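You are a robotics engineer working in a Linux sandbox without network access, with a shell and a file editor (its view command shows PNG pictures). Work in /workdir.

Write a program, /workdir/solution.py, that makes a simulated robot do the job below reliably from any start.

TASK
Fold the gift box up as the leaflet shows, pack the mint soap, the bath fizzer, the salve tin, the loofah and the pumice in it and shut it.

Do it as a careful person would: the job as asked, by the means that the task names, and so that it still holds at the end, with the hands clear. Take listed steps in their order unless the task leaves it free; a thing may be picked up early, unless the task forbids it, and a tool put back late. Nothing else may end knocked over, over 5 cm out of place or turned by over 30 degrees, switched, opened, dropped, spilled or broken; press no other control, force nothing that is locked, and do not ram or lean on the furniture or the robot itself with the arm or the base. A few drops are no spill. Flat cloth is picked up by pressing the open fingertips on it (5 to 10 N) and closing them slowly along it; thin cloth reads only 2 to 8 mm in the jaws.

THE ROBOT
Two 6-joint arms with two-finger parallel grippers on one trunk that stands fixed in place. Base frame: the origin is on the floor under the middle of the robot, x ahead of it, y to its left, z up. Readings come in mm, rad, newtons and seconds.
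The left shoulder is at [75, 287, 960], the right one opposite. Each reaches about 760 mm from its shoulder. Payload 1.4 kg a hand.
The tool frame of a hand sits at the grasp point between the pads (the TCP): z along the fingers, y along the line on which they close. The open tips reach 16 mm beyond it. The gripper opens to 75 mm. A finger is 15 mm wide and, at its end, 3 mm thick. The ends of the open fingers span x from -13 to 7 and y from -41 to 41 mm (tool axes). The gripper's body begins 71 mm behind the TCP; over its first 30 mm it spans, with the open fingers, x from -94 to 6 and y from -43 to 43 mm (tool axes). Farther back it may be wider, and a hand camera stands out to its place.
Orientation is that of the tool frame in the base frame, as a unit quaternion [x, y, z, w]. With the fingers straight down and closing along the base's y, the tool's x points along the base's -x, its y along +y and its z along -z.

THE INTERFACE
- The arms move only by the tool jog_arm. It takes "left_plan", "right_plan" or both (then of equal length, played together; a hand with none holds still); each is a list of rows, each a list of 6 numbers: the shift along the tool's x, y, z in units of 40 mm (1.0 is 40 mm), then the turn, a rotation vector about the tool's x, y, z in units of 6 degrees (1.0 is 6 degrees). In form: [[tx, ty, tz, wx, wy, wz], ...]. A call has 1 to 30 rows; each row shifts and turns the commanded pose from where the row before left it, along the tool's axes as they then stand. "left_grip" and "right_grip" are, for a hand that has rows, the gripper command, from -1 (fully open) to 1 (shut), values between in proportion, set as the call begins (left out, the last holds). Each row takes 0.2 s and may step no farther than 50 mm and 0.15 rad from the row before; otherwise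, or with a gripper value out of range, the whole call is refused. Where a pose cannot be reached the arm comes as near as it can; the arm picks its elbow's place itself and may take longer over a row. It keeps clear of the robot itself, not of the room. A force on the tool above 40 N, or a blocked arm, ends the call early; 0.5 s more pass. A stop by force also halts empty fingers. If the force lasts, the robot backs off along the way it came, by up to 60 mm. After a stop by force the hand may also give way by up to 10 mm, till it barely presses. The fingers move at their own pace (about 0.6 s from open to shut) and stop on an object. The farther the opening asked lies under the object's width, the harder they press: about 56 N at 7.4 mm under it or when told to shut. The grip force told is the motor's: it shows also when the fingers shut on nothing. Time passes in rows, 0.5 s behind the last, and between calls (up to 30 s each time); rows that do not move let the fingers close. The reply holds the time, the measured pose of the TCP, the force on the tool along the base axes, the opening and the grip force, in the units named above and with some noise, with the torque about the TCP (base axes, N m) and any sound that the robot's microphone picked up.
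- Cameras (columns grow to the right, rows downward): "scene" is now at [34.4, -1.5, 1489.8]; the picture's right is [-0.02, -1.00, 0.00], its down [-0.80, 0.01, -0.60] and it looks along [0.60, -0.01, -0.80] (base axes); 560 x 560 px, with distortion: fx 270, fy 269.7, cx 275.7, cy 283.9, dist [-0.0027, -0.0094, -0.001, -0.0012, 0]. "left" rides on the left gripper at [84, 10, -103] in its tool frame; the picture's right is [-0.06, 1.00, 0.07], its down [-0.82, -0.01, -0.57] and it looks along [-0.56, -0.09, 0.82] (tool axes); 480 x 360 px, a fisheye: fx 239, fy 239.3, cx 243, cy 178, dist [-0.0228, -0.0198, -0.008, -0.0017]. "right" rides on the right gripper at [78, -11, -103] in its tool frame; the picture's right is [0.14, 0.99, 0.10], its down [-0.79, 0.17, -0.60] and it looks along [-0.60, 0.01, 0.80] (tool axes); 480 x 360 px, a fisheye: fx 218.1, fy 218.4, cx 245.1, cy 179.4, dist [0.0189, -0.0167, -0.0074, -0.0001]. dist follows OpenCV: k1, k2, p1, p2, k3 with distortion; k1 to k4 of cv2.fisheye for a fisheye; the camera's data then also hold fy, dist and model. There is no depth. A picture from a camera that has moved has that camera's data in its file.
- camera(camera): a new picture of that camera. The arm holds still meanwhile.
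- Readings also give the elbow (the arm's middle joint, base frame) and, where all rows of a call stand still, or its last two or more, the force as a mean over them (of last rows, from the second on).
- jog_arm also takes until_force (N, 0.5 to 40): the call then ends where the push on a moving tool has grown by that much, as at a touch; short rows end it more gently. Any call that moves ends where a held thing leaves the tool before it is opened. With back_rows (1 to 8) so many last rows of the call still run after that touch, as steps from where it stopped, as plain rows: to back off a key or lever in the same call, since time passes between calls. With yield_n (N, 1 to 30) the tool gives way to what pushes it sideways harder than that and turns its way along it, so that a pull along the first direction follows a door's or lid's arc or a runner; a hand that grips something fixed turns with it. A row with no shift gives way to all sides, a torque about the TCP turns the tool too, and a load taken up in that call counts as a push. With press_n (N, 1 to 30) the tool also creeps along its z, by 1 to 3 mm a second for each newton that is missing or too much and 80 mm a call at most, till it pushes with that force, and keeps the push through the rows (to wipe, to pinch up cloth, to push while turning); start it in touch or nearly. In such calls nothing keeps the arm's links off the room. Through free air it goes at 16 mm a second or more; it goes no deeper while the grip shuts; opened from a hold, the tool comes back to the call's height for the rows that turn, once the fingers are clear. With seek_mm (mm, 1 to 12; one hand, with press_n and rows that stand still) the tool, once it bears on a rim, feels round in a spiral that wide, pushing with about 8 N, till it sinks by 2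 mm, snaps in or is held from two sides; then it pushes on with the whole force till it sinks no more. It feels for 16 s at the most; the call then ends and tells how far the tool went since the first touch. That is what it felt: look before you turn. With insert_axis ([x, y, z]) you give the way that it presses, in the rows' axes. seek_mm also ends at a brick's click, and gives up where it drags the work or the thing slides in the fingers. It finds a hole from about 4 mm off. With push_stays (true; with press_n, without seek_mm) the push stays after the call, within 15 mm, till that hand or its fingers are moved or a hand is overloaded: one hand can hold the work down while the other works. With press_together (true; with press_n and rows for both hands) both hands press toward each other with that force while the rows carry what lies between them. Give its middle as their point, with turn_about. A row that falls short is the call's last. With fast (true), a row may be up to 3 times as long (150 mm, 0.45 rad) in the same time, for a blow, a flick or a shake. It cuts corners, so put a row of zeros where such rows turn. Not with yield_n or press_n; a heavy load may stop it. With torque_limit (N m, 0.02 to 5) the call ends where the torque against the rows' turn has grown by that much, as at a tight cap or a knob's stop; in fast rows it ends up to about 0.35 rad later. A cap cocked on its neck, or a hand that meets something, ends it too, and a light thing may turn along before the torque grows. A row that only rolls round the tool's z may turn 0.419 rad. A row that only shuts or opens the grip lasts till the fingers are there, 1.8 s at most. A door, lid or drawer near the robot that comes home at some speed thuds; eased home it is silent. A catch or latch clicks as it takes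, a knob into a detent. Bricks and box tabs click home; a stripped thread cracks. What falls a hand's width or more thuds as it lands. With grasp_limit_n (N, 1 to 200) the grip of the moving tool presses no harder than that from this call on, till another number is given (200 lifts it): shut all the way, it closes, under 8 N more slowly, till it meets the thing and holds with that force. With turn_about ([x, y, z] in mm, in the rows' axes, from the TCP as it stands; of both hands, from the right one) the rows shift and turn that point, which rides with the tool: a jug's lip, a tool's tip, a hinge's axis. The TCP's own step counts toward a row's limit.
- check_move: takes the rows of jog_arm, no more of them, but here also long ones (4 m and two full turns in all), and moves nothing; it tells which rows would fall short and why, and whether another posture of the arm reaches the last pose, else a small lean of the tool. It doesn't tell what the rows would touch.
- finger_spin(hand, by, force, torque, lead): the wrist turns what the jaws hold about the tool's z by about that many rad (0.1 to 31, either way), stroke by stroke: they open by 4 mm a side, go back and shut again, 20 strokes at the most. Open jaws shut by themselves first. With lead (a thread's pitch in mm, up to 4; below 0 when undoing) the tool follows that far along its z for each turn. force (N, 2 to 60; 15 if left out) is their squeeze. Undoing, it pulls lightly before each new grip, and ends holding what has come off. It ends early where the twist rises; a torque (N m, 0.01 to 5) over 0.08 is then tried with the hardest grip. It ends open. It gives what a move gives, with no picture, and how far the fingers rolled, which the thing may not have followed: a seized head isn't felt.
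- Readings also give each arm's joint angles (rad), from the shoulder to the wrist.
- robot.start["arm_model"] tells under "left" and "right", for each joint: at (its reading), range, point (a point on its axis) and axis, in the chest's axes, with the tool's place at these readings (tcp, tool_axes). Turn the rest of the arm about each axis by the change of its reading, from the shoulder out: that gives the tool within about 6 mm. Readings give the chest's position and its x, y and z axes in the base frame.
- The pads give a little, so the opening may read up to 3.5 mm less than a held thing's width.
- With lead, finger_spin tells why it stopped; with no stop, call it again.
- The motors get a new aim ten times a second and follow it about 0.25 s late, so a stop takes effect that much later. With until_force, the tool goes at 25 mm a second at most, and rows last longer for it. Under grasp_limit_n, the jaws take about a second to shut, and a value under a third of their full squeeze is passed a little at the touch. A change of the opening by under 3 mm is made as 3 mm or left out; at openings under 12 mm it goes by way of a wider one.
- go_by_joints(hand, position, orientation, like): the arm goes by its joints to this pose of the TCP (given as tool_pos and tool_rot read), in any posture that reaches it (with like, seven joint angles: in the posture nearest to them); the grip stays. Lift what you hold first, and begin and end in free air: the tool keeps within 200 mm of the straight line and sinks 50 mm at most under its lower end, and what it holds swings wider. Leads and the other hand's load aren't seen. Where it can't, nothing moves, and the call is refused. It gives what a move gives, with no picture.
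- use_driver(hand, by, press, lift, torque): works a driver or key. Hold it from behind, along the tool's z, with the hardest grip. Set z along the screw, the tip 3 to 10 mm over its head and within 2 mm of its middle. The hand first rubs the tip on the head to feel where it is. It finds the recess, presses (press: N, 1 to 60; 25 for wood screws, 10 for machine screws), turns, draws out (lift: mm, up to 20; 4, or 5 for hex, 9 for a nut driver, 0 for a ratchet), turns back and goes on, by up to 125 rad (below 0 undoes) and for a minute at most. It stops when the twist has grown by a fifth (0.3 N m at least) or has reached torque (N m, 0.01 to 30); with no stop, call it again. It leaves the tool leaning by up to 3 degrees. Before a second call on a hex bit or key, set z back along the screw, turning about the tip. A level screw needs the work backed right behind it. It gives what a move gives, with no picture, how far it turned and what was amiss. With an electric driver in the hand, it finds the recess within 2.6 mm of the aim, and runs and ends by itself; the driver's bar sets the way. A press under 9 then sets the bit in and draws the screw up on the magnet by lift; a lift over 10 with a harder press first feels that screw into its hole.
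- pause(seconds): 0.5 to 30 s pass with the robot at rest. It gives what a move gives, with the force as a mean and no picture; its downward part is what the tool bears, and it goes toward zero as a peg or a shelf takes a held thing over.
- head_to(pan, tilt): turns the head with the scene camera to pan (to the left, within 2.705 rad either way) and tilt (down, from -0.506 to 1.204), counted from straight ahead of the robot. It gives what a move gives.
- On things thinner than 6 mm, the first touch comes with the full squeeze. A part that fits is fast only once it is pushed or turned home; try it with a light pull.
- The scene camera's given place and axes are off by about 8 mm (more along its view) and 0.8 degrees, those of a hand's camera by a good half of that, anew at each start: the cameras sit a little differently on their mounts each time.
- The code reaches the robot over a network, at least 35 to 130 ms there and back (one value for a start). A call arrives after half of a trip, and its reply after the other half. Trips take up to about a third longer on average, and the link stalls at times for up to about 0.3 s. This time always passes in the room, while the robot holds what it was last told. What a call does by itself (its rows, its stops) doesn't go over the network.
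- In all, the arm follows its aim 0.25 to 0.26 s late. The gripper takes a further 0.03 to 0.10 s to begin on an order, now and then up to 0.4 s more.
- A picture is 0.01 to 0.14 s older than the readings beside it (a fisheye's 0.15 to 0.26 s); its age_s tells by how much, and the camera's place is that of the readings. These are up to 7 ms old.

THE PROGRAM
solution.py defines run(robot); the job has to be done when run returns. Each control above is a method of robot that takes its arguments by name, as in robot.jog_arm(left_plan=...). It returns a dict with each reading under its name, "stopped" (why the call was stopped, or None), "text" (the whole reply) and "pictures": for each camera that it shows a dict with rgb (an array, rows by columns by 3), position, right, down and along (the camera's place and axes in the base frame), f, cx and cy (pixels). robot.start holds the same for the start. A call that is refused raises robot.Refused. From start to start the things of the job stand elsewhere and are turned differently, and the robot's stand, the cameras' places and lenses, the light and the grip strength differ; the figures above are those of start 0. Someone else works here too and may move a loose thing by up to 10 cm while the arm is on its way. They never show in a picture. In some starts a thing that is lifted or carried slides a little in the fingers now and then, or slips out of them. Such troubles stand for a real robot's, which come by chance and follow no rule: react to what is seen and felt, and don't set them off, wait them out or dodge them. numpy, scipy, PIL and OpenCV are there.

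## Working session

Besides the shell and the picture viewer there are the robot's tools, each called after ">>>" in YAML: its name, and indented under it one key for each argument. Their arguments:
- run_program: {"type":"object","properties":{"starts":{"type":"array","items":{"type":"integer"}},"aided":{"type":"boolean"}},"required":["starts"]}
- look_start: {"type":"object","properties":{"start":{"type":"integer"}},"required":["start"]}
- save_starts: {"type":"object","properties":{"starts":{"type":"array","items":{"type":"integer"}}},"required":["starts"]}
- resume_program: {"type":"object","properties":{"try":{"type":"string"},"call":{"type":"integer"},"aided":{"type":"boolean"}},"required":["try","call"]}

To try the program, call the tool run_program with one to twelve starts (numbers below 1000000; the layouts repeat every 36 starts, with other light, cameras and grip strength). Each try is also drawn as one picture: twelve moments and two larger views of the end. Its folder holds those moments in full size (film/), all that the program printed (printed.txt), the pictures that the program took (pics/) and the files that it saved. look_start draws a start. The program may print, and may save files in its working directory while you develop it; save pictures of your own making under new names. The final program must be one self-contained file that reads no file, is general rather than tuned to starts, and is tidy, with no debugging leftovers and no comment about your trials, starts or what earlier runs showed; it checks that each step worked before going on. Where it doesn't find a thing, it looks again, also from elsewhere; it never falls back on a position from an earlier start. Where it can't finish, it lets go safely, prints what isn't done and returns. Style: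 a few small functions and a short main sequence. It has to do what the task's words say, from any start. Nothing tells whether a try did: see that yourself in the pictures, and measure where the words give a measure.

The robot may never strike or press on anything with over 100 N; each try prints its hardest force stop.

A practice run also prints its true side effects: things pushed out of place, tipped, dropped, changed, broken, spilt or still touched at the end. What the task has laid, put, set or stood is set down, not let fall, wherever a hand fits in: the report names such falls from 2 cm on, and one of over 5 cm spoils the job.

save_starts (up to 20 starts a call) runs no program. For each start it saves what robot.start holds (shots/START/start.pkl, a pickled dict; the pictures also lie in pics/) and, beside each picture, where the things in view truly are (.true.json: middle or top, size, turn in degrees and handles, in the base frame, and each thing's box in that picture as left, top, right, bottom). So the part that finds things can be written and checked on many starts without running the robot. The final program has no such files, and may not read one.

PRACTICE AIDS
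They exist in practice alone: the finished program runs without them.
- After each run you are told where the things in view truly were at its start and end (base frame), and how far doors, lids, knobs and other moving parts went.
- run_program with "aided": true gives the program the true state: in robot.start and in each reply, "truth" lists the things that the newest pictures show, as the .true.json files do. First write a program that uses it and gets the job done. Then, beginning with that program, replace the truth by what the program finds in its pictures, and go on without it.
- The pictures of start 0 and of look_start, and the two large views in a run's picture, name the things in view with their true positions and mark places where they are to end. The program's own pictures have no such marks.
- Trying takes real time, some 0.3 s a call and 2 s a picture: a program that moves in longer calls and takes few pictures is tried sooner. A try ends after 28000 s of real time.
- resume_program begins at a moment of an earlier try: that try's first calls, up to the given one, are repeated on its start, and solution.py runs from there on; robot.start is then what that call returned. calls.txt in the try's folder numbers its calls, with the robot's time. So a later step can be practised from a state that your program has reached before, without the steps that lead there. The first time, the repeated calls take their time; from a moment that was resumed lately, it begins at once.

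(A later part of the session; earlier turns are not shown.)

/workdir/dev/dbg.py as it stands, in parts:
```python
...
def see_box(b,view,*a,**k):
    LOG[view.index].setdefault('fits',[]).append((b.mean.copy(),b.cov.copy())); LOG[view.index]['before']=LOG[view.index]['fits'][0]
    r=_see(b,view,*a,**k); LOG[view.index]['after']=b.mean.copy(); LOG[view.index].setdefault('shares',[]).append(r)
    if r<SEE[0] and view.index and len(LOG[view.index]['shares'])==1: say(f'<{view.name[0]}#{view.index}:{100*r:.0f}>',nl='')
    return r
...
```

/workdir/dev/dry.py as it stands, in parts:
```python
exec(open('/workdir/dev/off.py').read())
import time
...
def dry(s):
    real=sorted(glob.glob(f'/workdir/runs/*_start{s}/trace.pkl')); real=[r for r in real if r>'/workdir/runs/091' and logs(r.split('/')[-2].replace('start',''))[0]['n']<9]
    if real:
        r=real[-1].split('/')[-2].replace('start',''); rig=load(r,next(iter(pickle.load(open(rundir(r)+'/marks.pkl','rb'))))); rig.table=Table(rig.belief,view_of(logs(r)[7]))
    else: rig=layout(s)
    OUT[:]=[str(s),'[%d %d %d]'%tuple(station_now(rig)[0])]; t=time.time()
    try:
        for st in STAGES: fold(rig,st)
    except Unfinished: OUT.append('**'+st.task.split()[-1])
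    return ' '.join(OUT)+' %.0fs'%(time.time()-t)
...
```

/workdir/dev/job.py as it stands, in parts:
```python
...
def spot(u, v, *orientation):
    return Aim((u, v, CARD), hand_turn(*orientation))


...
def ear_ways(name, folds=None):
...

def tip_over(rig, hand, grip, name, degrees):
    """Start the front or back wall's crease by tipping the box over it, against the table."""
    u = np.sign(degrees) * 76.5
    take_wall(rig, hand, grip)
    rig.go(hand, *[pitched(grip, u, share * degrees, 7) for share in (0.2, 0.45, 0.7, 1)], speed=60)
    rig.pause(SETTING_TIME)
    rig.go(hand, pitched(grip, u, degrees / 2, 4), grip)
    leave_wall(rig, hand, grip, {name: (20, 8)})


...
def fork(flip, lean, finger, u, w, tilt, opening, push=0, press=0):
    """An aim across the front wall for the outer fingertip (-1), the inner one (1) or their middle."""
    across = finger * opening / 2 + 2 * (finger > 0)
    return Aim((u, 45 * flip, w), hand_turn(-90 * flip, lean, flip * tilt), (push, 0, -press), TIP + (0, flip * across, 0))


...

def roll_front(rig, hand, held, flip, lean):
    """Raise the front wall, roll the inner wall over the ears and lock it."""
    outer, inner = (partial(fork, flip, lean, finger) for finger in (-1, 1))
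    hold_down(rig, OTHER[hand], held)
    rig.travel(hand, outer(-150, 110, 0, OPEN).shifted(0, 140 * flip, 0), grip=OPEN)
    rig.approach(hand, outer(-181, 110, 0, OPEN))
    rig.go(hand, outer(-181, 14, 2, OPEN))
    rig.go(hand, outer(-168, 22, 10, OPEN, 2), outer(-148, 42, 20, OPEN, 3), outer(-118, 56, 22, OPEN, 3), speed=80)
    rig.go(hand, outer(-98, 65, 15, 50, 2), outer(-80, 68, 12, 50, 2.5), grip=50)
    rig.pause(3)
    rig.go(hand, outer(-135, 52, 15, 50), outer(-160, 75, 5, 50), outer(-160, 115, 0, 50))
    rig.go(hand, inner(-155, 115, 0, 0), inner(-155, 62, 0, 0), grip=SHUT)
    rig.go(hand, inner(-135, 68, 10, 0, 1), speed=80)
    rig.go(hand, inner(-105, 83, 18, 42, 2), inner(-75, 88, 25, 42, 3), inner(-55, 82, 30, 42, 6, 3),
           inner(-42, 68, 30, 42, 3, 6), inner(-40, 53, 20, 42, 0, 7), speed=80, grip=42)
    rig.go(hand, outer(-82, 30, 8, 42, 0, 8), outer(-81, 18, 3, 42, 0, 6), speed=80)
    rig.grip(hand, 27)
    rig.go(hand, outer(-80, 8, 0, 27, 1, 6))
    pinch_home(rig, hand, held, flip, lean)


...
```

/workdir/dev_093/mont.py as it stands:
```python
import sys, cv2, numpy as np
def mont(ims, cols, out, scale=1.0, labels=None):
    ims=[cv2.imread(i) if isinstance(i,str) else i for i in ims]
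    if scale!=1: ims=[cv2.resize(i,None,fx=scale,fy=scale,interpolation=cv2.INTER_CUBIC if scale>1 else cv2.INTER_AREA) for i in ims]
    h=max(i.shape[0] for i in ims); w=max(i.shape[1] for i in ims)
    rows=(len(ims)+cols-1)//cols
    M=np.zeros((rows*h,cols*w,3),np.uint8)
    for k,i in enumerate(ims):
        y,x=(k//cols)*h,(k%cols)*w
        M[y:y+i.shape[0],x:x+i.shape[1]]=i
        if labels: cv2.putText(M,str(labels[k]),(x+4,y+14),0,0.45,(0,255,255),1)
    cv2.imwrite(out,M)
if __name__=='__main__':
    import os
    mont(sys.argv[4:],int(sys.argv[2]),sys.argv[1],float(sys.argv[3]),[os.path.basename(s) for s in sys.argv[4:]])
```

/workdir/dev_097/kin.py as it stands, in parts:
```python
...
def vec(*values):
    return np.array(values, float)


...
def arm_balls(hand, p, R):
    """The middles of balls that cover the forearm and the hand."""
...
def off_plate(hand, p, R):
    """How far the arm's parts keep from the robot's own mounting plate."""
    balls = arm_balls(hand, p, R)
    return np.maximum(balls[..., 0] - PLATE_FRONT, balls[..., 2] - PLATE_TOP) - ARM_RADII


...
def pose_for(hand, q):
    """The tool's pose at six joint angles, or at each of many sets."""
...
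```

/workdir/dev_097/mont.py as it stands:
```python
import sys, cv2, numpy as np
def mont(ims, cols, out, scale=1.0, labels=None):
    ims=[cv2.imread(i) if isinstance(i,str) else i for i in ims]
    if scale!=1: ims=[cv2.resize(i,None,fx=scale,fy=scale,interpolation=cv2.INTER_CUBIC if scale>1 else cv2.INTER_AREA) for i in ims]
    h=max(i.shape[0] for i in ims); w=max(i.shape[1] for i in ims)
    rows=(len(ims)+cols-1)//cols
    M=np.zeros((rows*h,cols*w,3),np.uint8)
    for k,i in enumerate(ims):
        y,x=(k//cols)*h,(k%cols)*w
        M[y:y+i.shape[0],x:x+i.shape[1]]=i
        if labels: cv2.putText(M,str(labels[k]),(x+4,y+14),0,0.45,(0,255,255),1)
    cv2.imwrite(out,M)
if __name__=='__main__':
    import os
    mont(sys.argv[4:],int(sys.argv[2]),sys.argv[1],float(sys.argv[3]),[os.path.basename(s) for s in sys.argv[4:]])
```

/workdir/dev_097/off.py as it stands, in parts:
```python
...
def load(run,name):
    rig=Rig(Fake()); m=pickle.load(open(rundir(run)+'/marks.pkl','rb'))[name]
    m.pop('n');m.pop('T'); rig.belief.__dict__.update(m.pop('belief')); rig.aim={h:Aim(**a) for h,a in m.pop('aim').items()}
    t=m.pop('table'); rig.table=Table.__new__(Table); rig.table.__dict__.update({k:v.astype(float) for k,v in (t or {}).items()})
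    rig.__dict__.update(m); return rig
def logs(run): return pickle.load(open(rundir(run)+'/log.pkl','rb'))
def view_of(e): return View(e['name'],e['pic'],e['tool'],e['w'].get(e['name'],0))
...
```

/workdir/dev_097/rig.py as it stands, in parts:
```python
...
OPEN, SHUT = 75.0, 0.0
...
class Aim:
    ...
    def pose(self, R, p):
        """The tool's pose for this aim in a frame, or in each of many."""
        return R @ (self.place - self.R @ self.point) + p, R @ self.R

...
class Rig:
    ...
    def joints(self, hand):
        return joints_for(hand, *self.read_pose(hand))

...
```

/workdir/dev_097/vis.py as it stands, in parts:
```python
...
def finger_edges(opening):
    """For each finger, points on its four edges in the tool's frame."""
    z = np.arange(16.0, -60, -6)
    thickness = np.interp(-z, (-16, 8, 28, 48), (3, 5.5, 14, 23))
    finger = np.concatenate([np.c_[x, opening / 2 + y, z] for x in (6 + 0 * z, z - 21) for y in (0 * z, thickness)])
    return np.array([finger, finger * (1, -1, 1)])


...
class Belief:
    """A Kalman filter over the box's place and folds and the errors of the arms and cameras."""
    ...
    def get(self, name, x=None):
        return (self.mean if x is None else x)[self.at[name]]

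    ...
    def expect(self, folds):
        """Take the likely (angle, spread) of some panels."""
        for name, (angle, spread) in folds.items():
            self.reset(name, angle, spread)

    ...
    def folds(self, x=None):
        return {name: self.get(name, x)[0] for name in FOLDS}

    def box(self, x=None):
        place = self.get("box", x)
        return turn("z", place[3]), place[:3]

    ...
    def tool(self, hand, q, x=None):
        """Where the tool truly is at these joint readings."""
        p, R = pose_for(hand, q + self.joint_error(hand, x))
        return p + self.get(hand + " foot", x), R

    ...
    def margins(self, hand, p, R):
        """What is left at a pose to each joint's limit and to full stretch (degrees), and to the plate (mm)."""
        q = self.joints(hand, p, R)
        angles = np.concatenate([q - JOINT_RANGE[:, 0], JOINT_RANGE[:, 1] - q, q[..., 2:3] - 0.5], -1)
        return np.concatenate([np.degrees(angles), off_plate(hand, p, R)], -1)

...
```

```bash
cd /workdir && dev/T 98_16 362-375; echo; dev/T 98_16 413-424; echo;  dev/T 98_16 441-453; echo; dev/T 98_18 355-368; ls runs/098_start16/pics | wc -l; cat dev/W dev/P dev/F | cut -c1-250
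```

```text
364 r -181,-45,14 d 0,2,7 F 0,-2,2 w75 front=17 ls=85 back=2 [-1 2 3] -1.6 tilt2
365 r -118,-45,56 d 7,-1,-2 F -1,-1,-2 w75 inner=5 top=6 front=48 ls=83 lbe=98 [1 1 3] -0.6 tilt2
366 r -80,-45,68 d -3,-1,-4 F -2,2,-1 w50 inner=2 top=3 front=75 [2 0 3] -0.6 tilt2
368 r -160,-45,115 d -1,-2,-6 F -1,-6,0 w50 front=40 [2 1 2] -0.6 tilt2
369 r -155,-45,62 d 0,1,3 F -1,0,3 w0  
370 r -135,-45,68 d -10,1,1 F -3,1,2 w0 front=44 back=0 [2 0 0] -0.6
371 r -40,-45,53 d -29,-22,-34 F -3,-2,-1 w42 front=78 lbe=91 [18 0 0] 5.4
372 r -81,-45,18 d -46,-27,-14 F -8,-12,9 w41 inner=5 top=6 front=76 lbe=89 [21 1 0] 7.4
374 r -80,-45,8 d -32,-24,-4 F -10,-5,12 w27 lbe=87 [23 1 0] 8.4
375 r -72,-45,8 d -27,-21,-3 F -6,-11,5 w27  

415 r -181,-45,14 d 2,3,6 F 0,0,2 w75 front=35 [-7 -1 0] -0.6
416 r -118,-45,56 d 12,-2,2 F -2,-2,-1 w75 front=67 rs=84 
417 r -80,-45,68 d -5,-2,-4 F 2,5,-2 w50 inner=-1 front=88 
419 r -160,-45,115 d 0,0,0 F 0,2,-1 w50 front=48 
420 r -155,-45,62 d -10,-3,10 F -1,0,4 w0 front=39 
421 r -135,-45,68 d -33,-4,-2 F -7,-2,5 w0 top=-1 front=36 
422 r -40,-45,53 d -2,-5,21 F -5,-6,13 w41 inner=1 top=2 front=90 [-5 0 0] 1.4

443 r -181,-45,14 d 4,5,9 F 1,0,1 w74 front=36 [2 0 0] -1.1
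444 r -118,-45,56 d 16,0,9 F -1,-1,0 w75 front=66 rfe=91 
445 r -80,-45,68 d 2,0,2 F -9,-5,2 w50 inner=-0 front=87 
447 r -160,-45,115 d -1,0,-2 F 4,3,-1 w50 front=50 
448 r -155,-45,62 d 1,1,5 F 0,0,2 w0  
449 r -135,-45,68 d 0,-1,1 F -2,-1,1 w0 front=56 
450 r -40,-45,53 d -3,-2,3 F -2,-1,9 w42 inner=12 top=76 front=91 rfe=98 rs=87 [5 2 0] 2.9
451 r -81,-45,18 d 6,-2,2 F -4,-4,6 w42 inner=38 top=98 rfe=93 rs=91 
453 r -80,-45,8 d 7,-4,2 F -8,-3,6 w22 inner=78 top=85 rfe=90 rs=89 

357 r -181,-45,14 d 5,4,10 F 2,2,1 w75 front=14 back=4 [-1 -4 5] 1.0 tilt4
358 r -118,-45,56 d 9,1,4 F -5,-6,-1 w75 front=48 top=6 inner=5 
359 r -80,-45,68 d -5,1,2 F -10,-6,1 w50 front=72 top=2 inner=-0 
361 r -160,-45,115 d -2,0,-3 F -4,-5,0 w50 front=38 inner=1 [ 0 -4 5] 1.0 tilt4
362 r -155,-45,62 d -2,-1,6 F -1,0,3 w0 front=35 [ 0 -4 4] 1.0 tilt3
363 r -135,-45,68 d -9,-4,-3 F -3,-1,0 w0 front=42 back=0 lbe=96 [ 4 -3 0] 2.0
364 r -40,-45,53 d -30,-28,-38 F -6,-6,3 w42 front=72 top=5 inner=4 lbe=100 [23 -5 0] 8.0
365 r -81,-45,18 d -51,-21,-10 F -14,-8,9 w41 front=66 top=13 inner=12 lbe=97 [28 -2 0] 10.0
367 r -80,-45,8 d -40,-16,-3 F -12,-9,9 w26 front=64 top=16 inner=15 
368 r -72,-45,8 d -34,-12,-2 F -5,-3,5 w26 inner=13 [29 -2 0] 10.0
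280
#!/usr/bin/env python3
exec(open('/workdir/dev/ev.py').read().split("if __name__")[0])
ims=[]
for a in sys.argv[1:]:
    r,i=a.split(':'); e=logs(r)[int(i)]; B=Belief(); B.mean=e.get('after',e['before'][0]); im=overlay(B,view_of(e),0)
    ims.append(cv2.resize(im[130:400,80:440],(480,360)) if im.shape[0]==560 else im)
mont(ims,3 if len(ims)!=4 else 2,'/tmp/a.png',1,sys.argv[1:])
#!/usr/bin/env python3
import cv2,glob,sys,os
sys.path.insert(0,'/workdir/dev')
from mont import mont
run=sorted(glob.glob('/workdir/runs/*'))[-1] if sys.argv[1]=='-' else glob.glob(f'/workdir/runs/*{sys.argv[1]}*')[-1]
f=sorted(glob.glob(run+'/pics/*.png')); ix=[int(a) for a in sys.argv[2:]]
if not ix: print([(i,os.path.basename(x)[:-4]) for i,x in enumerate(f)]); sys.exit()
im=[cv2.imread(f[i]) for i in ix]
mont([cv2.resize(i[170:350,160:400],(480,360),interpolation=cv2.INTER_CUBIC) if i.shape[0]==560 else i for i in im],min(3,len(ix)) if len(ix)!=4 else 2,'/tmp/a.png',1,[os.path.basename(f[i]) for i in ix])
#!/usr/bin/env python3
import cv2,glob,sys,os
sys.path.insert(0,'/workdir/dev')
from mont import mont
run=sorted(glob.glob('/workdir/runs/*'))[-1] if sys.argv[1]=='-' else glob.glob(f'/workdir/runs/*{sys.argv[1]}*')[-1]
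f=sorted(glob.glob(run+'/film/*')); ix=[int(a) for a in sys.argv[2:]]
print([os.path.basename(x)[:-4] for x in f])
im=[cv2.imread(f[i]) for i in ix]; h,w=im[0].shape[:2]
mont([i[int(h*.17):int(h*.62),int(w*.28):int(w*.68)] for i in im],min(3,len(ix)),'/tmp/a.png',1.8,[os.path.basename(f[i]) for i in ix])
```

```bash
cd /workdir && cat > /tmp/h.py <<'E'
exec(open('/workdir/dev/off.py').read())
I=lambda v:','.join('%.0f'%x for x in np.round(v)+0.0)
for d in sorted(glob.glob('/workdir/runs/*')):
    if int(d.split('/')[-1][:3])<int(sys.argv[1]) or not os.path.exists(d+'/trace.pkl'): continue
    T=pickle.load(open(d+'/trace.pkl','rb')); L=None; txt=open(d+'/log.txt').read()
    for m in re.finditer(r'\n(\d+) roll (\w \d+)([^\n]*)\n(.{7})',txt):
        n=int(m[1]); E=[e for e in T if n<e['n']<n+24]; h=[e for e in E if e['push'][2]<-17]
        if not h or h[0]['n']>n+9: continue
        h=h[0]; L=L or pickle.load(open(d+'/log.pkl','rb')); e=[e for e in L if e['n']>n and e['name']==h['h']][0]; B=Belief(); B.mean=e['after']; R=B.box()[0].T@B.tool(h['h'],e['q'][h['h']])[1]
        w=[e for e in E if abs(e['aim'][0]+181)<1 and e['aim'][2]<20]
        if w: print(d.split('/')[-1].replace('start',''),n,m[2],'st',I(B.get('box')[[0,1,3]]),'z',I(100*R[:,2]),'x',I(100*R[:,0]),'d',I(h['pos']-h['aim']),'F',I(h['F']),'|',' '.join(w[0]['box'].split()),'FAIL' if 'RECOV' in m[4] else '')
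E
python3 /tmp/h.py 94
```

```text
094_2 321 R 33 st 358,107,30 z -51,-26,-82 x -62,78,13 d 4,1,-2 F -1,2,20 | [-2 3 3] 0.5 FAIL
094_34 417 R 33 st 429,111,-21 z 8,-57,-82 x -99,8,-15 d 1,6,-1 F 1,1,21 | [5 0 8] 0.4 
094_4 363 R 22 st 355,190,35 z -51,-27,-82 x -63,76,14 d 7,0,-2 F -2,0,19 | [-4 -1 2] -0.7 
094_6 371 R 22 st 358,194,35 z -50,-27,-82 x -63,76,13 d 6,0,-2 F -1,1,20 | [10 -3 1] -0.2 
096_2 335 R 33 st 357,112,30 z -51,-26,-82 x -62,78,14 d 6,0,-2 F -3,3,18 | [ 0 -1 0] -0.5 
096_34 415 R 22 st 406,35,-20 z 7,-56,-82 x -99,8,-13 d 1,6,-2 F -6,0,20 | [ 5 -2 -1] -0.2 
096_4 333 R 22 st 360,154,35 z -50,-28,-82 x -63,76,13 d 5,0,-2 F -1,1,18 | [ 0 -2 0] 0.1 
096_8 356 R 22 st 402,163,-1 z 7,-57,-82 x -99,8,-13 d 1,5,-1 F -1,-1,20 | [ 6 -4 -1] -0.8 
097_10 342 R 33 st 435,129,-21 z 9,-57,-82 x -98,8,-16 d -1,5,-1 F 0,0,19 | [-1 -1 -1] 0.2 
097_13 364 R 33 st 406,246,10 z 8,-57,-82 x -99,7,-15 d 0,4,-1 F -2,-1,18 | [2 1 1] -0.1 
097_15 358 R 22 st 369,55,24 z -50,-27,-82 x -63,76,13 d 4,0,-3 F 0,-1,17 | [3 0 0] -0.5 
098_16 353 R 33 st 427,170,-21 z 21,-52,-83 x -89,-46,6 d 4,13,0 F -2,-1,21 | [-1 2 3] -1.6 tilt2 FAIL
098_16 404 R 22 st 477,167,0 z 8,-57,-82 x -99,7,-15 d 1,4,-3 F 5,-1,17 | [-7 -1 0] -0.6 FAIL
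098_16 432 R 33 st 506,167,4 z 7,-57,-82 x -99,9,-14 d 0,4,-6 F 2,0,18 | [2 0 0] -1.1 
098_18 346 R 33 st 401,244,9 z 21,-52,-83 x -88,-46,6 d 7,9,3 F -7,-2,26 | [-1 -4 5] 1.0 tilt4 FAIL
098_18 407 R 33 st 431,229,10 z 21,-52,-83 x -88,-47,7 d 7,8,-1 F -5,-1,23 | [-2 -3 3] -0.2 tilt2 FAIL
098_18 495 R 33 st 400,262,-13 z 20,-52,-83 x -89,-45,7 d 4,20,-5 F -1,2,20 | [-2 -4 0] -2.6 FAIL
098_18 556 R 33 st 421,228,1 z 8,-57,-82 x -99,7,-15 d 1,5,-4 F 1,0,17 | [17 -1 0] -0.9 FAIL
098_18 602 R 33 st 434,227,10 z 7,-57,-82 x -99,9,-14 d 0,5,-4 F 3,0,15 | [13 0 0] -0.3 FAIL
098_18 652 R 33 st 430,229,10 z 21,-52,-83 x -89,-45,6 d 5,9,-1 F -4,-1,22 | [-3 -1 2] 0.0 tilt3 FAIL
098_19 356 R 22 st 371,193,40 z -51,-27,-82 x -63,76,14 d 4,1,-2 F 1,-2,17 | [ 0 -3 0] -0.4 
098_4 351 R 22 st 355,171,35 z -50,-26,-82 x -63,77,14 d 7,0,-1 F 2,-1,18 | [-1 -1 0] -1.0 
098_5 578 R 33 st 323,210,36 z -59,-20,-79 x 6,96,-28 d 4,1,-1 F 0,0,19 | [1 3 0] -0.9 FAIL
098_5 713 R 33 st 324,209,35 z -59,-20,-78 x 5,96,-28 d 5,0,-1 F -2,1,18 | [1 3 0] -0.8 FAIL
098_9 352 R 10 st 432,147,24 z 7,-57,-82 x -99,8,-14 d -1,5,-1 F 0,1,20 | [0 3 1] -0.3 
```

```bash
cd /workdir && grep -o "!! [0-9]* right hand out.*" runs/098_start5/log.txt | cut -c1-200 | head -3; dev/T 98_5 413-424; echo; dev/T 98_5 586-596; cat > /tmp/h2.py <<'E'
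exec(open('/workdir/dev/off.py').read())
I=lambda v:','.join('%.0f'%x for x in np.round(v)+0.0)
for d in sorted(glob.glob('/workdir/runs/*')):
    if int(d.split('/')[-1][:3])<int(sys.argv[1]) or not os.path.exists(d+'/trace.pkl'): continue
    T=pickle.load(open(d+'/trace.pkl','rb')); txt=open(d+'/log.txt').read()
    for m in re.finditer(r'\n(\d+) roll (\w \d+)([^\n]*)\n(.{7})',txt):
        n=int(m[1]); E=[e for e in T if n<e['n']<n+26 and e['at'][0]=='roll_front']
        if 'RECOV' not in m[4]: print(d.split('/')[-1].replace('start',''),m[2],' | '.join(I(e['pos']-e['aim'])+' f%.0f'%e['folds'].get('front',0) for e in E[1:]))
E
python3 /tmp/h2.py 94
```

```text
!! 418 right hand out of reach, approached as far as the arm can row 4 (row 4: the arm would meet the robot's body; short by 11 
!! 487 right hand out of reach, approached as far as the arm can row 4 (row 4: the arm would meet the robot's body; short by 9. 
!! 556 right hand out of reach, approached as far as the arm can row 4 (row 4: the arm would meet the robot's body; short by 11 
413 r -150,-185,110 d -1,0,0 F -6,1,0 w75  [2 5 0] -0.4
414 r -181,-45,110 d -2,1,1 F 2,0,0 w75  
418 r -143,-53,42 d 0,0,0 F 5,0,-1 w75  [1 2 0] -0.1
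419 r -118,-45,56 d -38,-3,-17 F -9,-1,-1 w75 front=28 top=5 inner=4 
420 r -80,-45,68 d -80,-4,-29 F -20,0,-2 w51  
422 r -160,-45,115 d -1,-1,-6 F -1,1,-1 w50 top=1 inner=1 
423 r -155,-45,62 d 1,-1,0 F 4,2,0 w0 front=18 
424 r -135,-45,68 d 8,0,-2 F -1,-2,0 w0  

589 r -181,-45,14 d 0,1,6 F 0,-1,3 w75 front=7 top=-2 inner=-2 [1 3 0] -0.9
590 r -118,-45,56 d 25,1,15 F -1,0,1 w75 rs=86 rfe=94 front=9 
591 r -80,-45,68 d 21,0,10 F -6,-1,1 w50  
593 r -160,-45,115 d -1,0,-2 F -5,-1,-1 w50  
594 r -155,-45,62 d 2,0,4 F -1,-1,2 w0  
595 r -135,-45,68 d 8,1,2 F 1,1,0 w0  
596 r -40,-45,53 d -26,-12,-28 F 0,0,2 w42 rs=91 rfe=84 
094_34 R 33 -1,2,5 f20 | 7,-2,-2 f51 | 0,-2,-2 f82 | -1,-1,-5 f82 | 0,2,2 f44 | -8,1,1 f47 | 1,0,-1 f90 | 6,-5,-4 f90 | 9,-5,3 f90 | 12,-3,5 f90 | -1,-2,-2 f90
094_4 R 22 1,0,3 f18 | 6,1,5 f54 | 3,1,3 f86 | -1,-1,0 f46 | 2,0,3 f46 | -6,-1,1 f50 | -2,-1,-7 f87 | 4,0,1 f88 | 3,0,3 f89 | 7,3,4 f89 | 1,2,-1 f90
094_6 R 22 0,1,4 f18 | -4,-1,3 f46 | 3,1,3 f88 | 1,-1,4 f88 | 2,0,4 f47 | -5,-2,2 f52 | -5,1,-6 f87 | 2,0,-3 f88 | 2,0,2 f89 | 7,1,4 f89 | 1,1,0 f90
096_2 R 33 -1,0,3 f18 | 4,3,5 f52 | 0,3,3 f85 | -2,0,-3 f45 | 2,0,1 f45 | -11,0,-2 f48 | -3,0,-4 f90 | 3,-2,0 f90 | 3,-3,3 f90
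096_34 R 22 0,3,4 f20 | 7,-1,-1 f52 | 0,-1,0 f82 | 0,-2,-3 f82 | 1,1,2 f44 | -7,0,1 f47 | 1,0,-1 f90 | 10,0,0 f90 | 10,-1,3 f90
096_4 R 22 0,2,3 f18 | 0,2,4 f49 | 0,2,2 f85 | -2,0,-3 f46 | 1,0,3 f46 | -10,1,1 f49 | -3,0,-6 f86 | 2,0,0 f88 | 2,0,1 f89
096_8 R 22 0,2,3 f16 | 4,-2,-2 f49 | -1,-3,-2 f82 | -1,0,-5 f44 | 1,4,4 f43 | -9,2,2 f47 | -3,1,0 f90 | 9,1,2 f90 | 8,1,0 f90 | 8,1,0 f90
097_10 R 33 1,2,4 f18 | 4,1,-1 f50 | 0,1,0 f83 | -1,-3,-5 f83 | 1,0,2 f45 | -8,-1,0 f48 | -5,-2,-2 f90 | 8,-4,-4 f90 | 8,-4,4 f90
097_13 R 33 0,1,3 f18 | 4,2,7 f53 | 0,2,5 f85 | 0,-1,-4 f45 | 0,2,6 f45 | -11,1,3 f47 | 0,0,-2 f90 | 8,0,2 f90 | 9,-1,5 f90
097_15 R 22 1,1,1 f20 | 6,1,4 f54 | 2,2,1 f86 | -1,-1,-2 f47 | 2,-1,5 f47 | -6,-2,2 f51 | -3,2,-1 f90 | 2,1,2 f91 | 1,0,6 f90
098_16 R 33 4,5,9 f36 | 16,0,9 f66 | 2,0,2 f87 | -1,0,-2 f50 | 1,1,5 f50 | 0,-1,1 f56 | -3,-2,3 f91 | 6,-2,2 f91 | 7,-4,2 f89
098_19 R 22 1,1,3 f18 | 5,0,4 f55 | 1,0,2 f86 | 0,0,1 f86 | 2,-1,3 f46 | -8,-2,1 f50 | -4,1,-7 f87 | 1,0,-2 f88 | 2,-1,2 f89
098_4 R 22 0,2,1 f20 | 6,1,4 f55 | 0,1,1 f85 | 0,0,-1 f86 | 2,-2,3 f46 | -11,-2,-1 f48 | -2,0,-6 f89 | 2,0,1 f89 | 2,-1,-2 f89
098_9 R 10 1,1,5 f20 | 6,1,5 f53 | 1,2,3 f85 | 0,0,0 f85 | 1,0,4 f45 | -5,-2,3 f51 | -1,-1,-3 f90 | 8,1,1 f90 | 9,1,5 f90
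```

```bash
cd /workdir && cat > /tmp/h3.py <<'E'
exec(open('/workdir/dev/off.py').read())
L=logs('98_5')
for n in (418,487,556,589,622):
    e=[e for e in L if e['n']<n][-1]; B=Belief(); B.mean=e['after']
    for w in (42,14):
        a=fork(-1,33,-1,-181,w,2,OPEN); p,R=a.pose(*B.box()); q=B.joints('right',p,R); pr=pose_for('right',q)
        print(n,w,B.get('box').round(),B.margins('right',p,R)[:13].min().round(),off_plate('right',p,R).round().astype(int),off_plate('right',*pr).min().round())
print(arm_balls('right',*pr).round().astype(int).tolist(),np.degrees(q))
E
python3 /tmp/h3.py; grep -o "robot's body[^<>!]*\|on the robot[^<>!]*" runs/0[6-9]*/log.txt | cut -c1-90 | uniq -c | tail -20
```

```text
418 42 [318. 214. 738.  36.] 56.0 [213 188 168 143 114  81  80 112 102  46  53  45  12  57  47  92] 17.0
418 14 [318. 214. 738.  36.] 56.0 [202 174 151 122  89  53  80 112 102  46  53  45  12  57  47  92] 18.0
487 42 [319. 208. 738.  35.] 56.0 [215 190 169 144 114  81  79 111 101  46  53  45  12  57  46  92] 18.0
487 14 [319. 208. 738.  35.] 56.0 [204 176 152 123  90  53  79 111 101  46  53  45  12  57  46  92] 18.0
556 42 [319. 206. 738.  35.] 57.0 [216 190 170 145 114  81  78 109  99  45  52  45  11  57  45  91] 17.0
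556 14 [319. 206. 738.  35.] 57.0 [205 176 153 124  90  53  78 109  99  45  52  45  11  57  45  91] 17.0
589 42 [323. 211. 738.  36.] 55.0 [213 188 168 144 114  81  85 116 106  51  58  50  17  62  51  96] 23.0
589 14 [323. 211. 738.  36.] 55.0 [202 174 151 123  89  53  85 116 106  51  58  50  17  62  51  96] 23.0
622 42 [320. 210. 738.  35.] 57.0 [214 189 169 144 114  81  79 110 100  46  52  46  12  58  46  92] 18.0
622 14 [320. 210. 738.  35.] 57.0 [204 175 152 123  89  53  79 110 100  46  52  46  12  58  46  92] 18.0
[[158, -143, 1166], [177, -111, 1133], [197, -79, 1099], [217, -47, 1066], [237, -15, 1032], [257, 17, 998], [298, 83, 949], [305, -27, 803], [290, -3, 859], [253, 54, 890], [267, 33, 927], [236, 76, 798], [203, 78, 882], [250, 109, 881], [234, 31, 844], [281, 61, 843]] [ 58.1  38.6 106.8  19.4  58.8 -60.9]
      1 runs/086_start32/log.txt:robot's body; short by 23.0 mm and 0.087 rad) (  ) -
      1 runs/094_start6/log.txt:robot's body; short by  
      2 runs/096_start34/log.txt:on the robot' 
      1 runs/098_start5/log.txt:robot's body; short by 11 
      1 runs/098_start5/log.txt:robot's body; short by 9. 
      1 runs/098_start5/log.txt:robot's body; short by 11 
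      2 runs/098_start5/log.txt:robot's body; short by 7. 
```

```bash
cd /workdir && cat > /tmp/h3.py <<'E'
exec(open('/workdir/dev/off.py').read())
L=logs('98_5')
for n in (418,487,556,589,622):
    e=[e for e in L if e['n']<n][-1]; B=Belief(); B.mean=e['after']; o=[]
    for a in (fork(-1,33,-1,-181,25,2,OPEN),fork(-1,33,-1,-181,14,2,OPEN),fork(-1,33,1,-155,62,0,0)):
        p,R=a.pose(*B.box()); q=B.joints('right',p,R); p,R=pose_for('right',q)
        o+=[(p+R@vec(-94,43,z)).round().astype(int).tolist() for z in (-71,-101)]
    print(n,o)
E
python3 /tmp/h3.py; grep -n "robot's body" runs/094_start6/log.txt runs/086_start32/log.txt | cut -c1-260; dev/T 94_6 832-835
```

```text
418 [[177, 90, 889], [187, 76, 914], [177, 90, 878], [187, 76, 902], [170, 84, 927], [180, 71, 951]]
487 [[178, 86, 888], [187, 72, 913], [178, 86, 877], [188, 72, 902], [170, 80, 926], [181, 67, 951]]
556 [[177, 85, 888], [187, 71, 913], [177, 85, 877], [187, 71, 902], [170, 79, 926], [180, 66, 951]]
589 [[183, 87, 888], [192, 73, 913], [183, 87, 877], [192, 73, 902], [175, 81, 926], [185, 68, 951]]
622 [[178, 88, 888], [188, 74, 913], [178, 88, 877], [188, 74, 902], [170, 83, 926], [181, 69, 951]]
runs/094_start6/log.txt:41:800 take left [-126 -337    9] 51x51 y89 s0.79 lean38 bath [ 1 15 11] y168 put [ 31 -48]  [-16   5  -3] y47   !! 834 left hand out of reach, approached as far as the arm can row 15 (row 15: the arm would meet the robot's body; short 
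runs/086_start32/log.txt:25:  !! 311 left hand out of reach, approached as far as the arm can row 7 (row 7: the arm would meet the robot's body; short by 23.0 mm and 0.087 rad) (  ) -> rs=86 
833 r -638,16,212 d 1,-1,-3 F 4,4,-2 w75  [-1 -8 2] -0.4
834 l -91,76,115 d 0,0,0 F 2,1,-1 w75  
```

```bash
cd /workdir && python3 - <<'E'
exec(open('/workdir/dev/off.py').read())
for r,ix in (('98_5',range(70,80)),('98_16',range(63,70))):
  for i in ix:
    e=logs(r)[i]; B=Belief(); B.mean=e.get('after',e['before'][0]); print(r,i,e['n'],e['name'],np.round(100*np.array(e.get('shares',[]))).astype(int),round(B.folds()['front']))
E
dev/W 98_5:72 98_5:74 98_5:78 98_16:65
```

```text
98_5 70 406 scene [86] 19
98_5 71 411 left [75] 19
98_5 72 417 right [77] 20
98_5 73 439 scene [75 76 82 84 71 67 57 56] 43
98_5 74 444 left [89] 54
98_5 75 453 left [88] 55
98_5 76 456 scene [83] 54
98_5 77 461 left [89] 54
98_5 78 467 right [51] 54
98_5 79 475 scene [83 85 83 75 73 62 60] 44
98_16 63 357 left [99] 27
98_16 64 363 right [65] 26
98_16 65 385 scene [11 77 29 78 31 81 34 60 32 53] 45
98_16 66 390 left [95] 26
98_16 67 400 left [94] 26
98_16 68 403 scene [75 73] 26
98_16 69 408 left [97] 26
```

View /tmp/a.png

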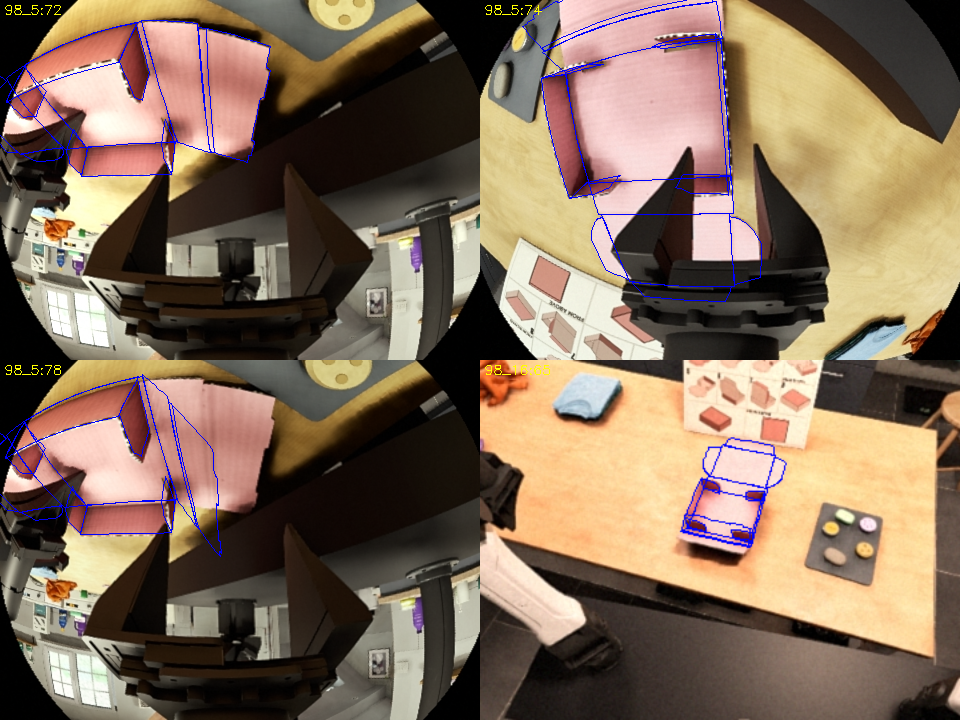

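```bash
cd /workdir && cat > /tmp/h4.py <<'E'
exec(open('/workdir/dev/off.py').read())
I=lambda v:','.join('%.0f'%x for x in np.round(v)+0.0)
for d in sorted(glob.glob('/workdir/runs/*')):
    if int(d.split('/')[-1][:3])<96 or not os.path.exists(d+'/trace.pkl'): continue
    out=[]
    for i,e in enumerate(pickle.load(open(d+'/log.pkl','rb'))):
        if e['where'][-3:]!=['roll_front','approach','look'] or len(out)>3: continue
        o=[]; T=e['T']
        for f in ({}, {'front':(30,15)}):
            B=Belief(); B.mean,B.cov=(x.copy() for x in e['before']); B.expect(f); s=B.see_box(view_of(e),.4); R,p=B.box()
            rel=R.T@(B.tool(e['name'],e['q'][e['name']])[0]-p); 
            if not f: r0=rel
            o.append('%.0f%% f%.0f'%(100*s,B.folds()['front']))
        out.append('T%.0f '%T['gift box front wall']['now']+'>'.join(o)+' '+I(rel-r0))
    print(d.split('/')[-1].replace('start',''),' | '.join(out))
E
OMP_NUM_THREADS=1 python3 /tmp/h4.py; dev/T 98_4 618-626 672-680
```

```text
096_2 T18 92% f21>93% f21 0,0,0
096_34 T24 97% f27>96% f27 0,0,0
096_4 T18 72% f19>72% f20 0,0,0
096_8 T16 98% f19>98% f20 0,0,0
097_10 T22 96% f24>96% f25 0,0,0
097_13 T18 78% f21>78% f21 0,0,0
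097_15 T20 96% f23>96% f22 0,0,0
097_5 
098_16 T24 65% f26>83% f35 6,-2,-2 | T42 76% f27>97% f43 10,1,-1 | T50 60% f27>97% f52 1,-1,0
098_18 T22 58% f23>65% f40 0,0,0 | T39 77% f41>84% f47 2,0,0 | T44 50% f41>59% f30 0,0,0 | T43 49% f14>47% f26 -1,0,0
098_19 T18 99% f21>99% f21 0,0,0
098_4 T20 70% f22>70% f22 0,0,0
098_5 T18 77% f20>76% f21 0,0,0 | T11 51% f54>83% f14 0,0,0 | T11 53% f54>82% f14 0,0,0 | T10 52% f54>81% f14 1,0,0
098_9 T20 96% f23>96% f24 0,0,0
618 l -25,-96,60 d 0,-1,2 F 0,1,2 w36  [-3 -1 0] -0.0
619 l -25,-96,4 d 0,-1,3 F 0,0,3 w36  
621 l 32,-96,98 d 2,1,-1 F 0,0,1 w2 back=13 [56 -2 72] -1.0 tilt31
623 l -25,-96,4 d 9,-6,16 F 4,3,13 w2 rs=91 ls=91 back=-2 [12 -9 20] -1.0 tilt16
625 l -25,-96,110 d 5,1,-2 F 0,1,-3 w30 back=0 [14 -9 0] -1.0
672 l -25,-96,60 d -1,-2,2 F 0,-1,1 w38  [-4 -2 0] 0.4
673 l -25,-96,4 d -1,-1,4 F 0,1,5 w38  
675 l 32,-96,98 d 2,0,3 F -3,3,1 w2 back=53 [42 -2 73] -1.6 tilt61
677 l -25,-96,4 d 3,-3,5 F 2,2,4 w2 back=23 [ 1 -6 0] 0.4
679 l -25,-96,110 d 3,1,-2 F 0,0,-2 w30  [ 2 -3 0] -0.6
```

```bash
cd /workdir && cat > /tmp/h5.py <<'E'
exec(open('/workdir/dev/off.py').read())
I=lambda v:','.join('%.0f'%x for x in np.round(v)+0.0)
for d in sorted(glob.glob('/workdir/runs/*')):
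    if int(d.split('/')[-1][:3])<int(sys.argv[1]) or not os.path.exists(d+'/trace.pkl'): continue
    T=pickle.load(open(d+'/trace.pkl','rb')); o=[]
    for a,e,b in zip(T,T[1:],T[2:]):
        if e['at'][0]=='tip_over' and 'share' in e['at'][1]:
            k='back' if e['aim'][0]>0 else 'front'
            o.append('%s%s%s w%.0f %s %.0f>%.0f'%(k[0],e['h'][0],'L' if e['aim'][1]>0 else 'R',a['pos'][2],e['box'].split()[-1] if e['box'] else '',e['folds'].get(k,0),b['folds'].get(k,0)))
    print(d.split('/')[-1].replace('start',''),' | '.join(o))
E
python3 /tmp/h5.py 96
```

```text
096_2 flR w5 tilt46 37>18 | blR w6 tilt60 52>22
096_34 flL w7 tilt47 47>24 | blR w7 tilt60 52>22
096_4 flR w7 tilt46 36>18
096_8 flL w7 tilt47 39>16 | blR w7 tilt61 53>22
097_10 flL w7 tilt47 43>22 | blR w7 tilt60 53>22
097_13 flL w7 tilt45 40>18 | blR w7 tilt60 54>23
097_15 flR w5 tilt46 39>20 | blR w8 tilt60 53>23
097_5 flR w9 tilt46 39>19
098_16 flL w6 tilt46 46>24 | blR w7 tilt61 55>24
098_18 flL w8 tilt44 44>23
098_19 flR w8 tilt46 37>19 | blR w6 tilt61 51>22
098_4 flR w8 tilt46 39>20 | blR w7 tilt31 13>-2 | blR w8 tilt31 12>-2 | blR w7 tilt37 20>6 | blR w8 tilt61 53>23
098_5 flR w8 tilt46 37>19
098_9 flL w7 tilt46 42>20 | blL w7 tilt60 53>23
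```

```bash
cd /workdir && cat > /tmp/h6.py <<'E'
exec(open('/workdir/dev/off.py').read())
from scipy.spatial import cKDTree
G=lambda *a:np.array(list(product(*a)),float)
body=G(np.linspace(-94,6,15),np.linspace(-43,43,12),(-71,-85,-101)); fing=finger_edges(0).reshape(-1,3)
walls=cKDTree(np.r_[G(range(-73,74,3),(-96.5,96.5),range(0,51,5)),G((-73,73),[*range(-96,-38,3),*range(40,97,3)],range(0,49,4))]); front=cKDTree(G((-76,),range(-96,97,4),range(0,105,4)))
def cl(a): 
    P=lambda x:(x-a.point)@a.R.T+a.place
    return [int(walls.query(P(x))[0].min()) for x in (body,fing)]+[int(front.query(P(body))[0].min()),int(P(body)[:,2].min())]
for y,a in ((10,10),(45,-10),(45,5),(45,15),(60,20),(105,20),(-30,-5)): print('roll',y,a,cl(spot(25,-10,y,a,34)))
for w in ear_ways('left front ear')[:12]: print(w.keywords['hand'][0],w.keywords['held'].place,cl(w.keywords['held']))
E
python3 /tmp/h6.py
```

```text
roll 10 10 [1, 3, 81, 49]
roll 45 -10 [14, 2, 116, 36]
roll 45 5 [3, 15, 100, 50]
roll 45 15 [2, 24, 88, 47]
roll 60 20 [2, 14, 91, 45]
roll 105 20 [21, 5, 114, 45]
roll -30 -5 [1, 2, 54, 44]
l [  0. -10.   3.] [1, 6, 56, 47]
r [ 0. 10.  3.] [1, 6, 56, 47]
l [  0. -10.   3.] [2, 7, 16, 47]
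r [ 0. 10.  3.] [2, 7, 16, 47]
l [  0. -10.   3.] [4, 33, 72, 47]
r [ 0. 10.  3.] [4, 34, 72, 47]
l [-160.  -60.    3.] [98, 74, 61, 70]
l [-160.  -60.    3.] [62, 61, 26, 60]
l [-160.  -60.    3.] [105, 79, 65, 47]
l [-160.  -60.    3.] [117, 84, 101, 42]
l [180. -70.   3.] [76, 78, 210, 42]
l [-36. -49.   3.] [17, 2, 0, 56]
```

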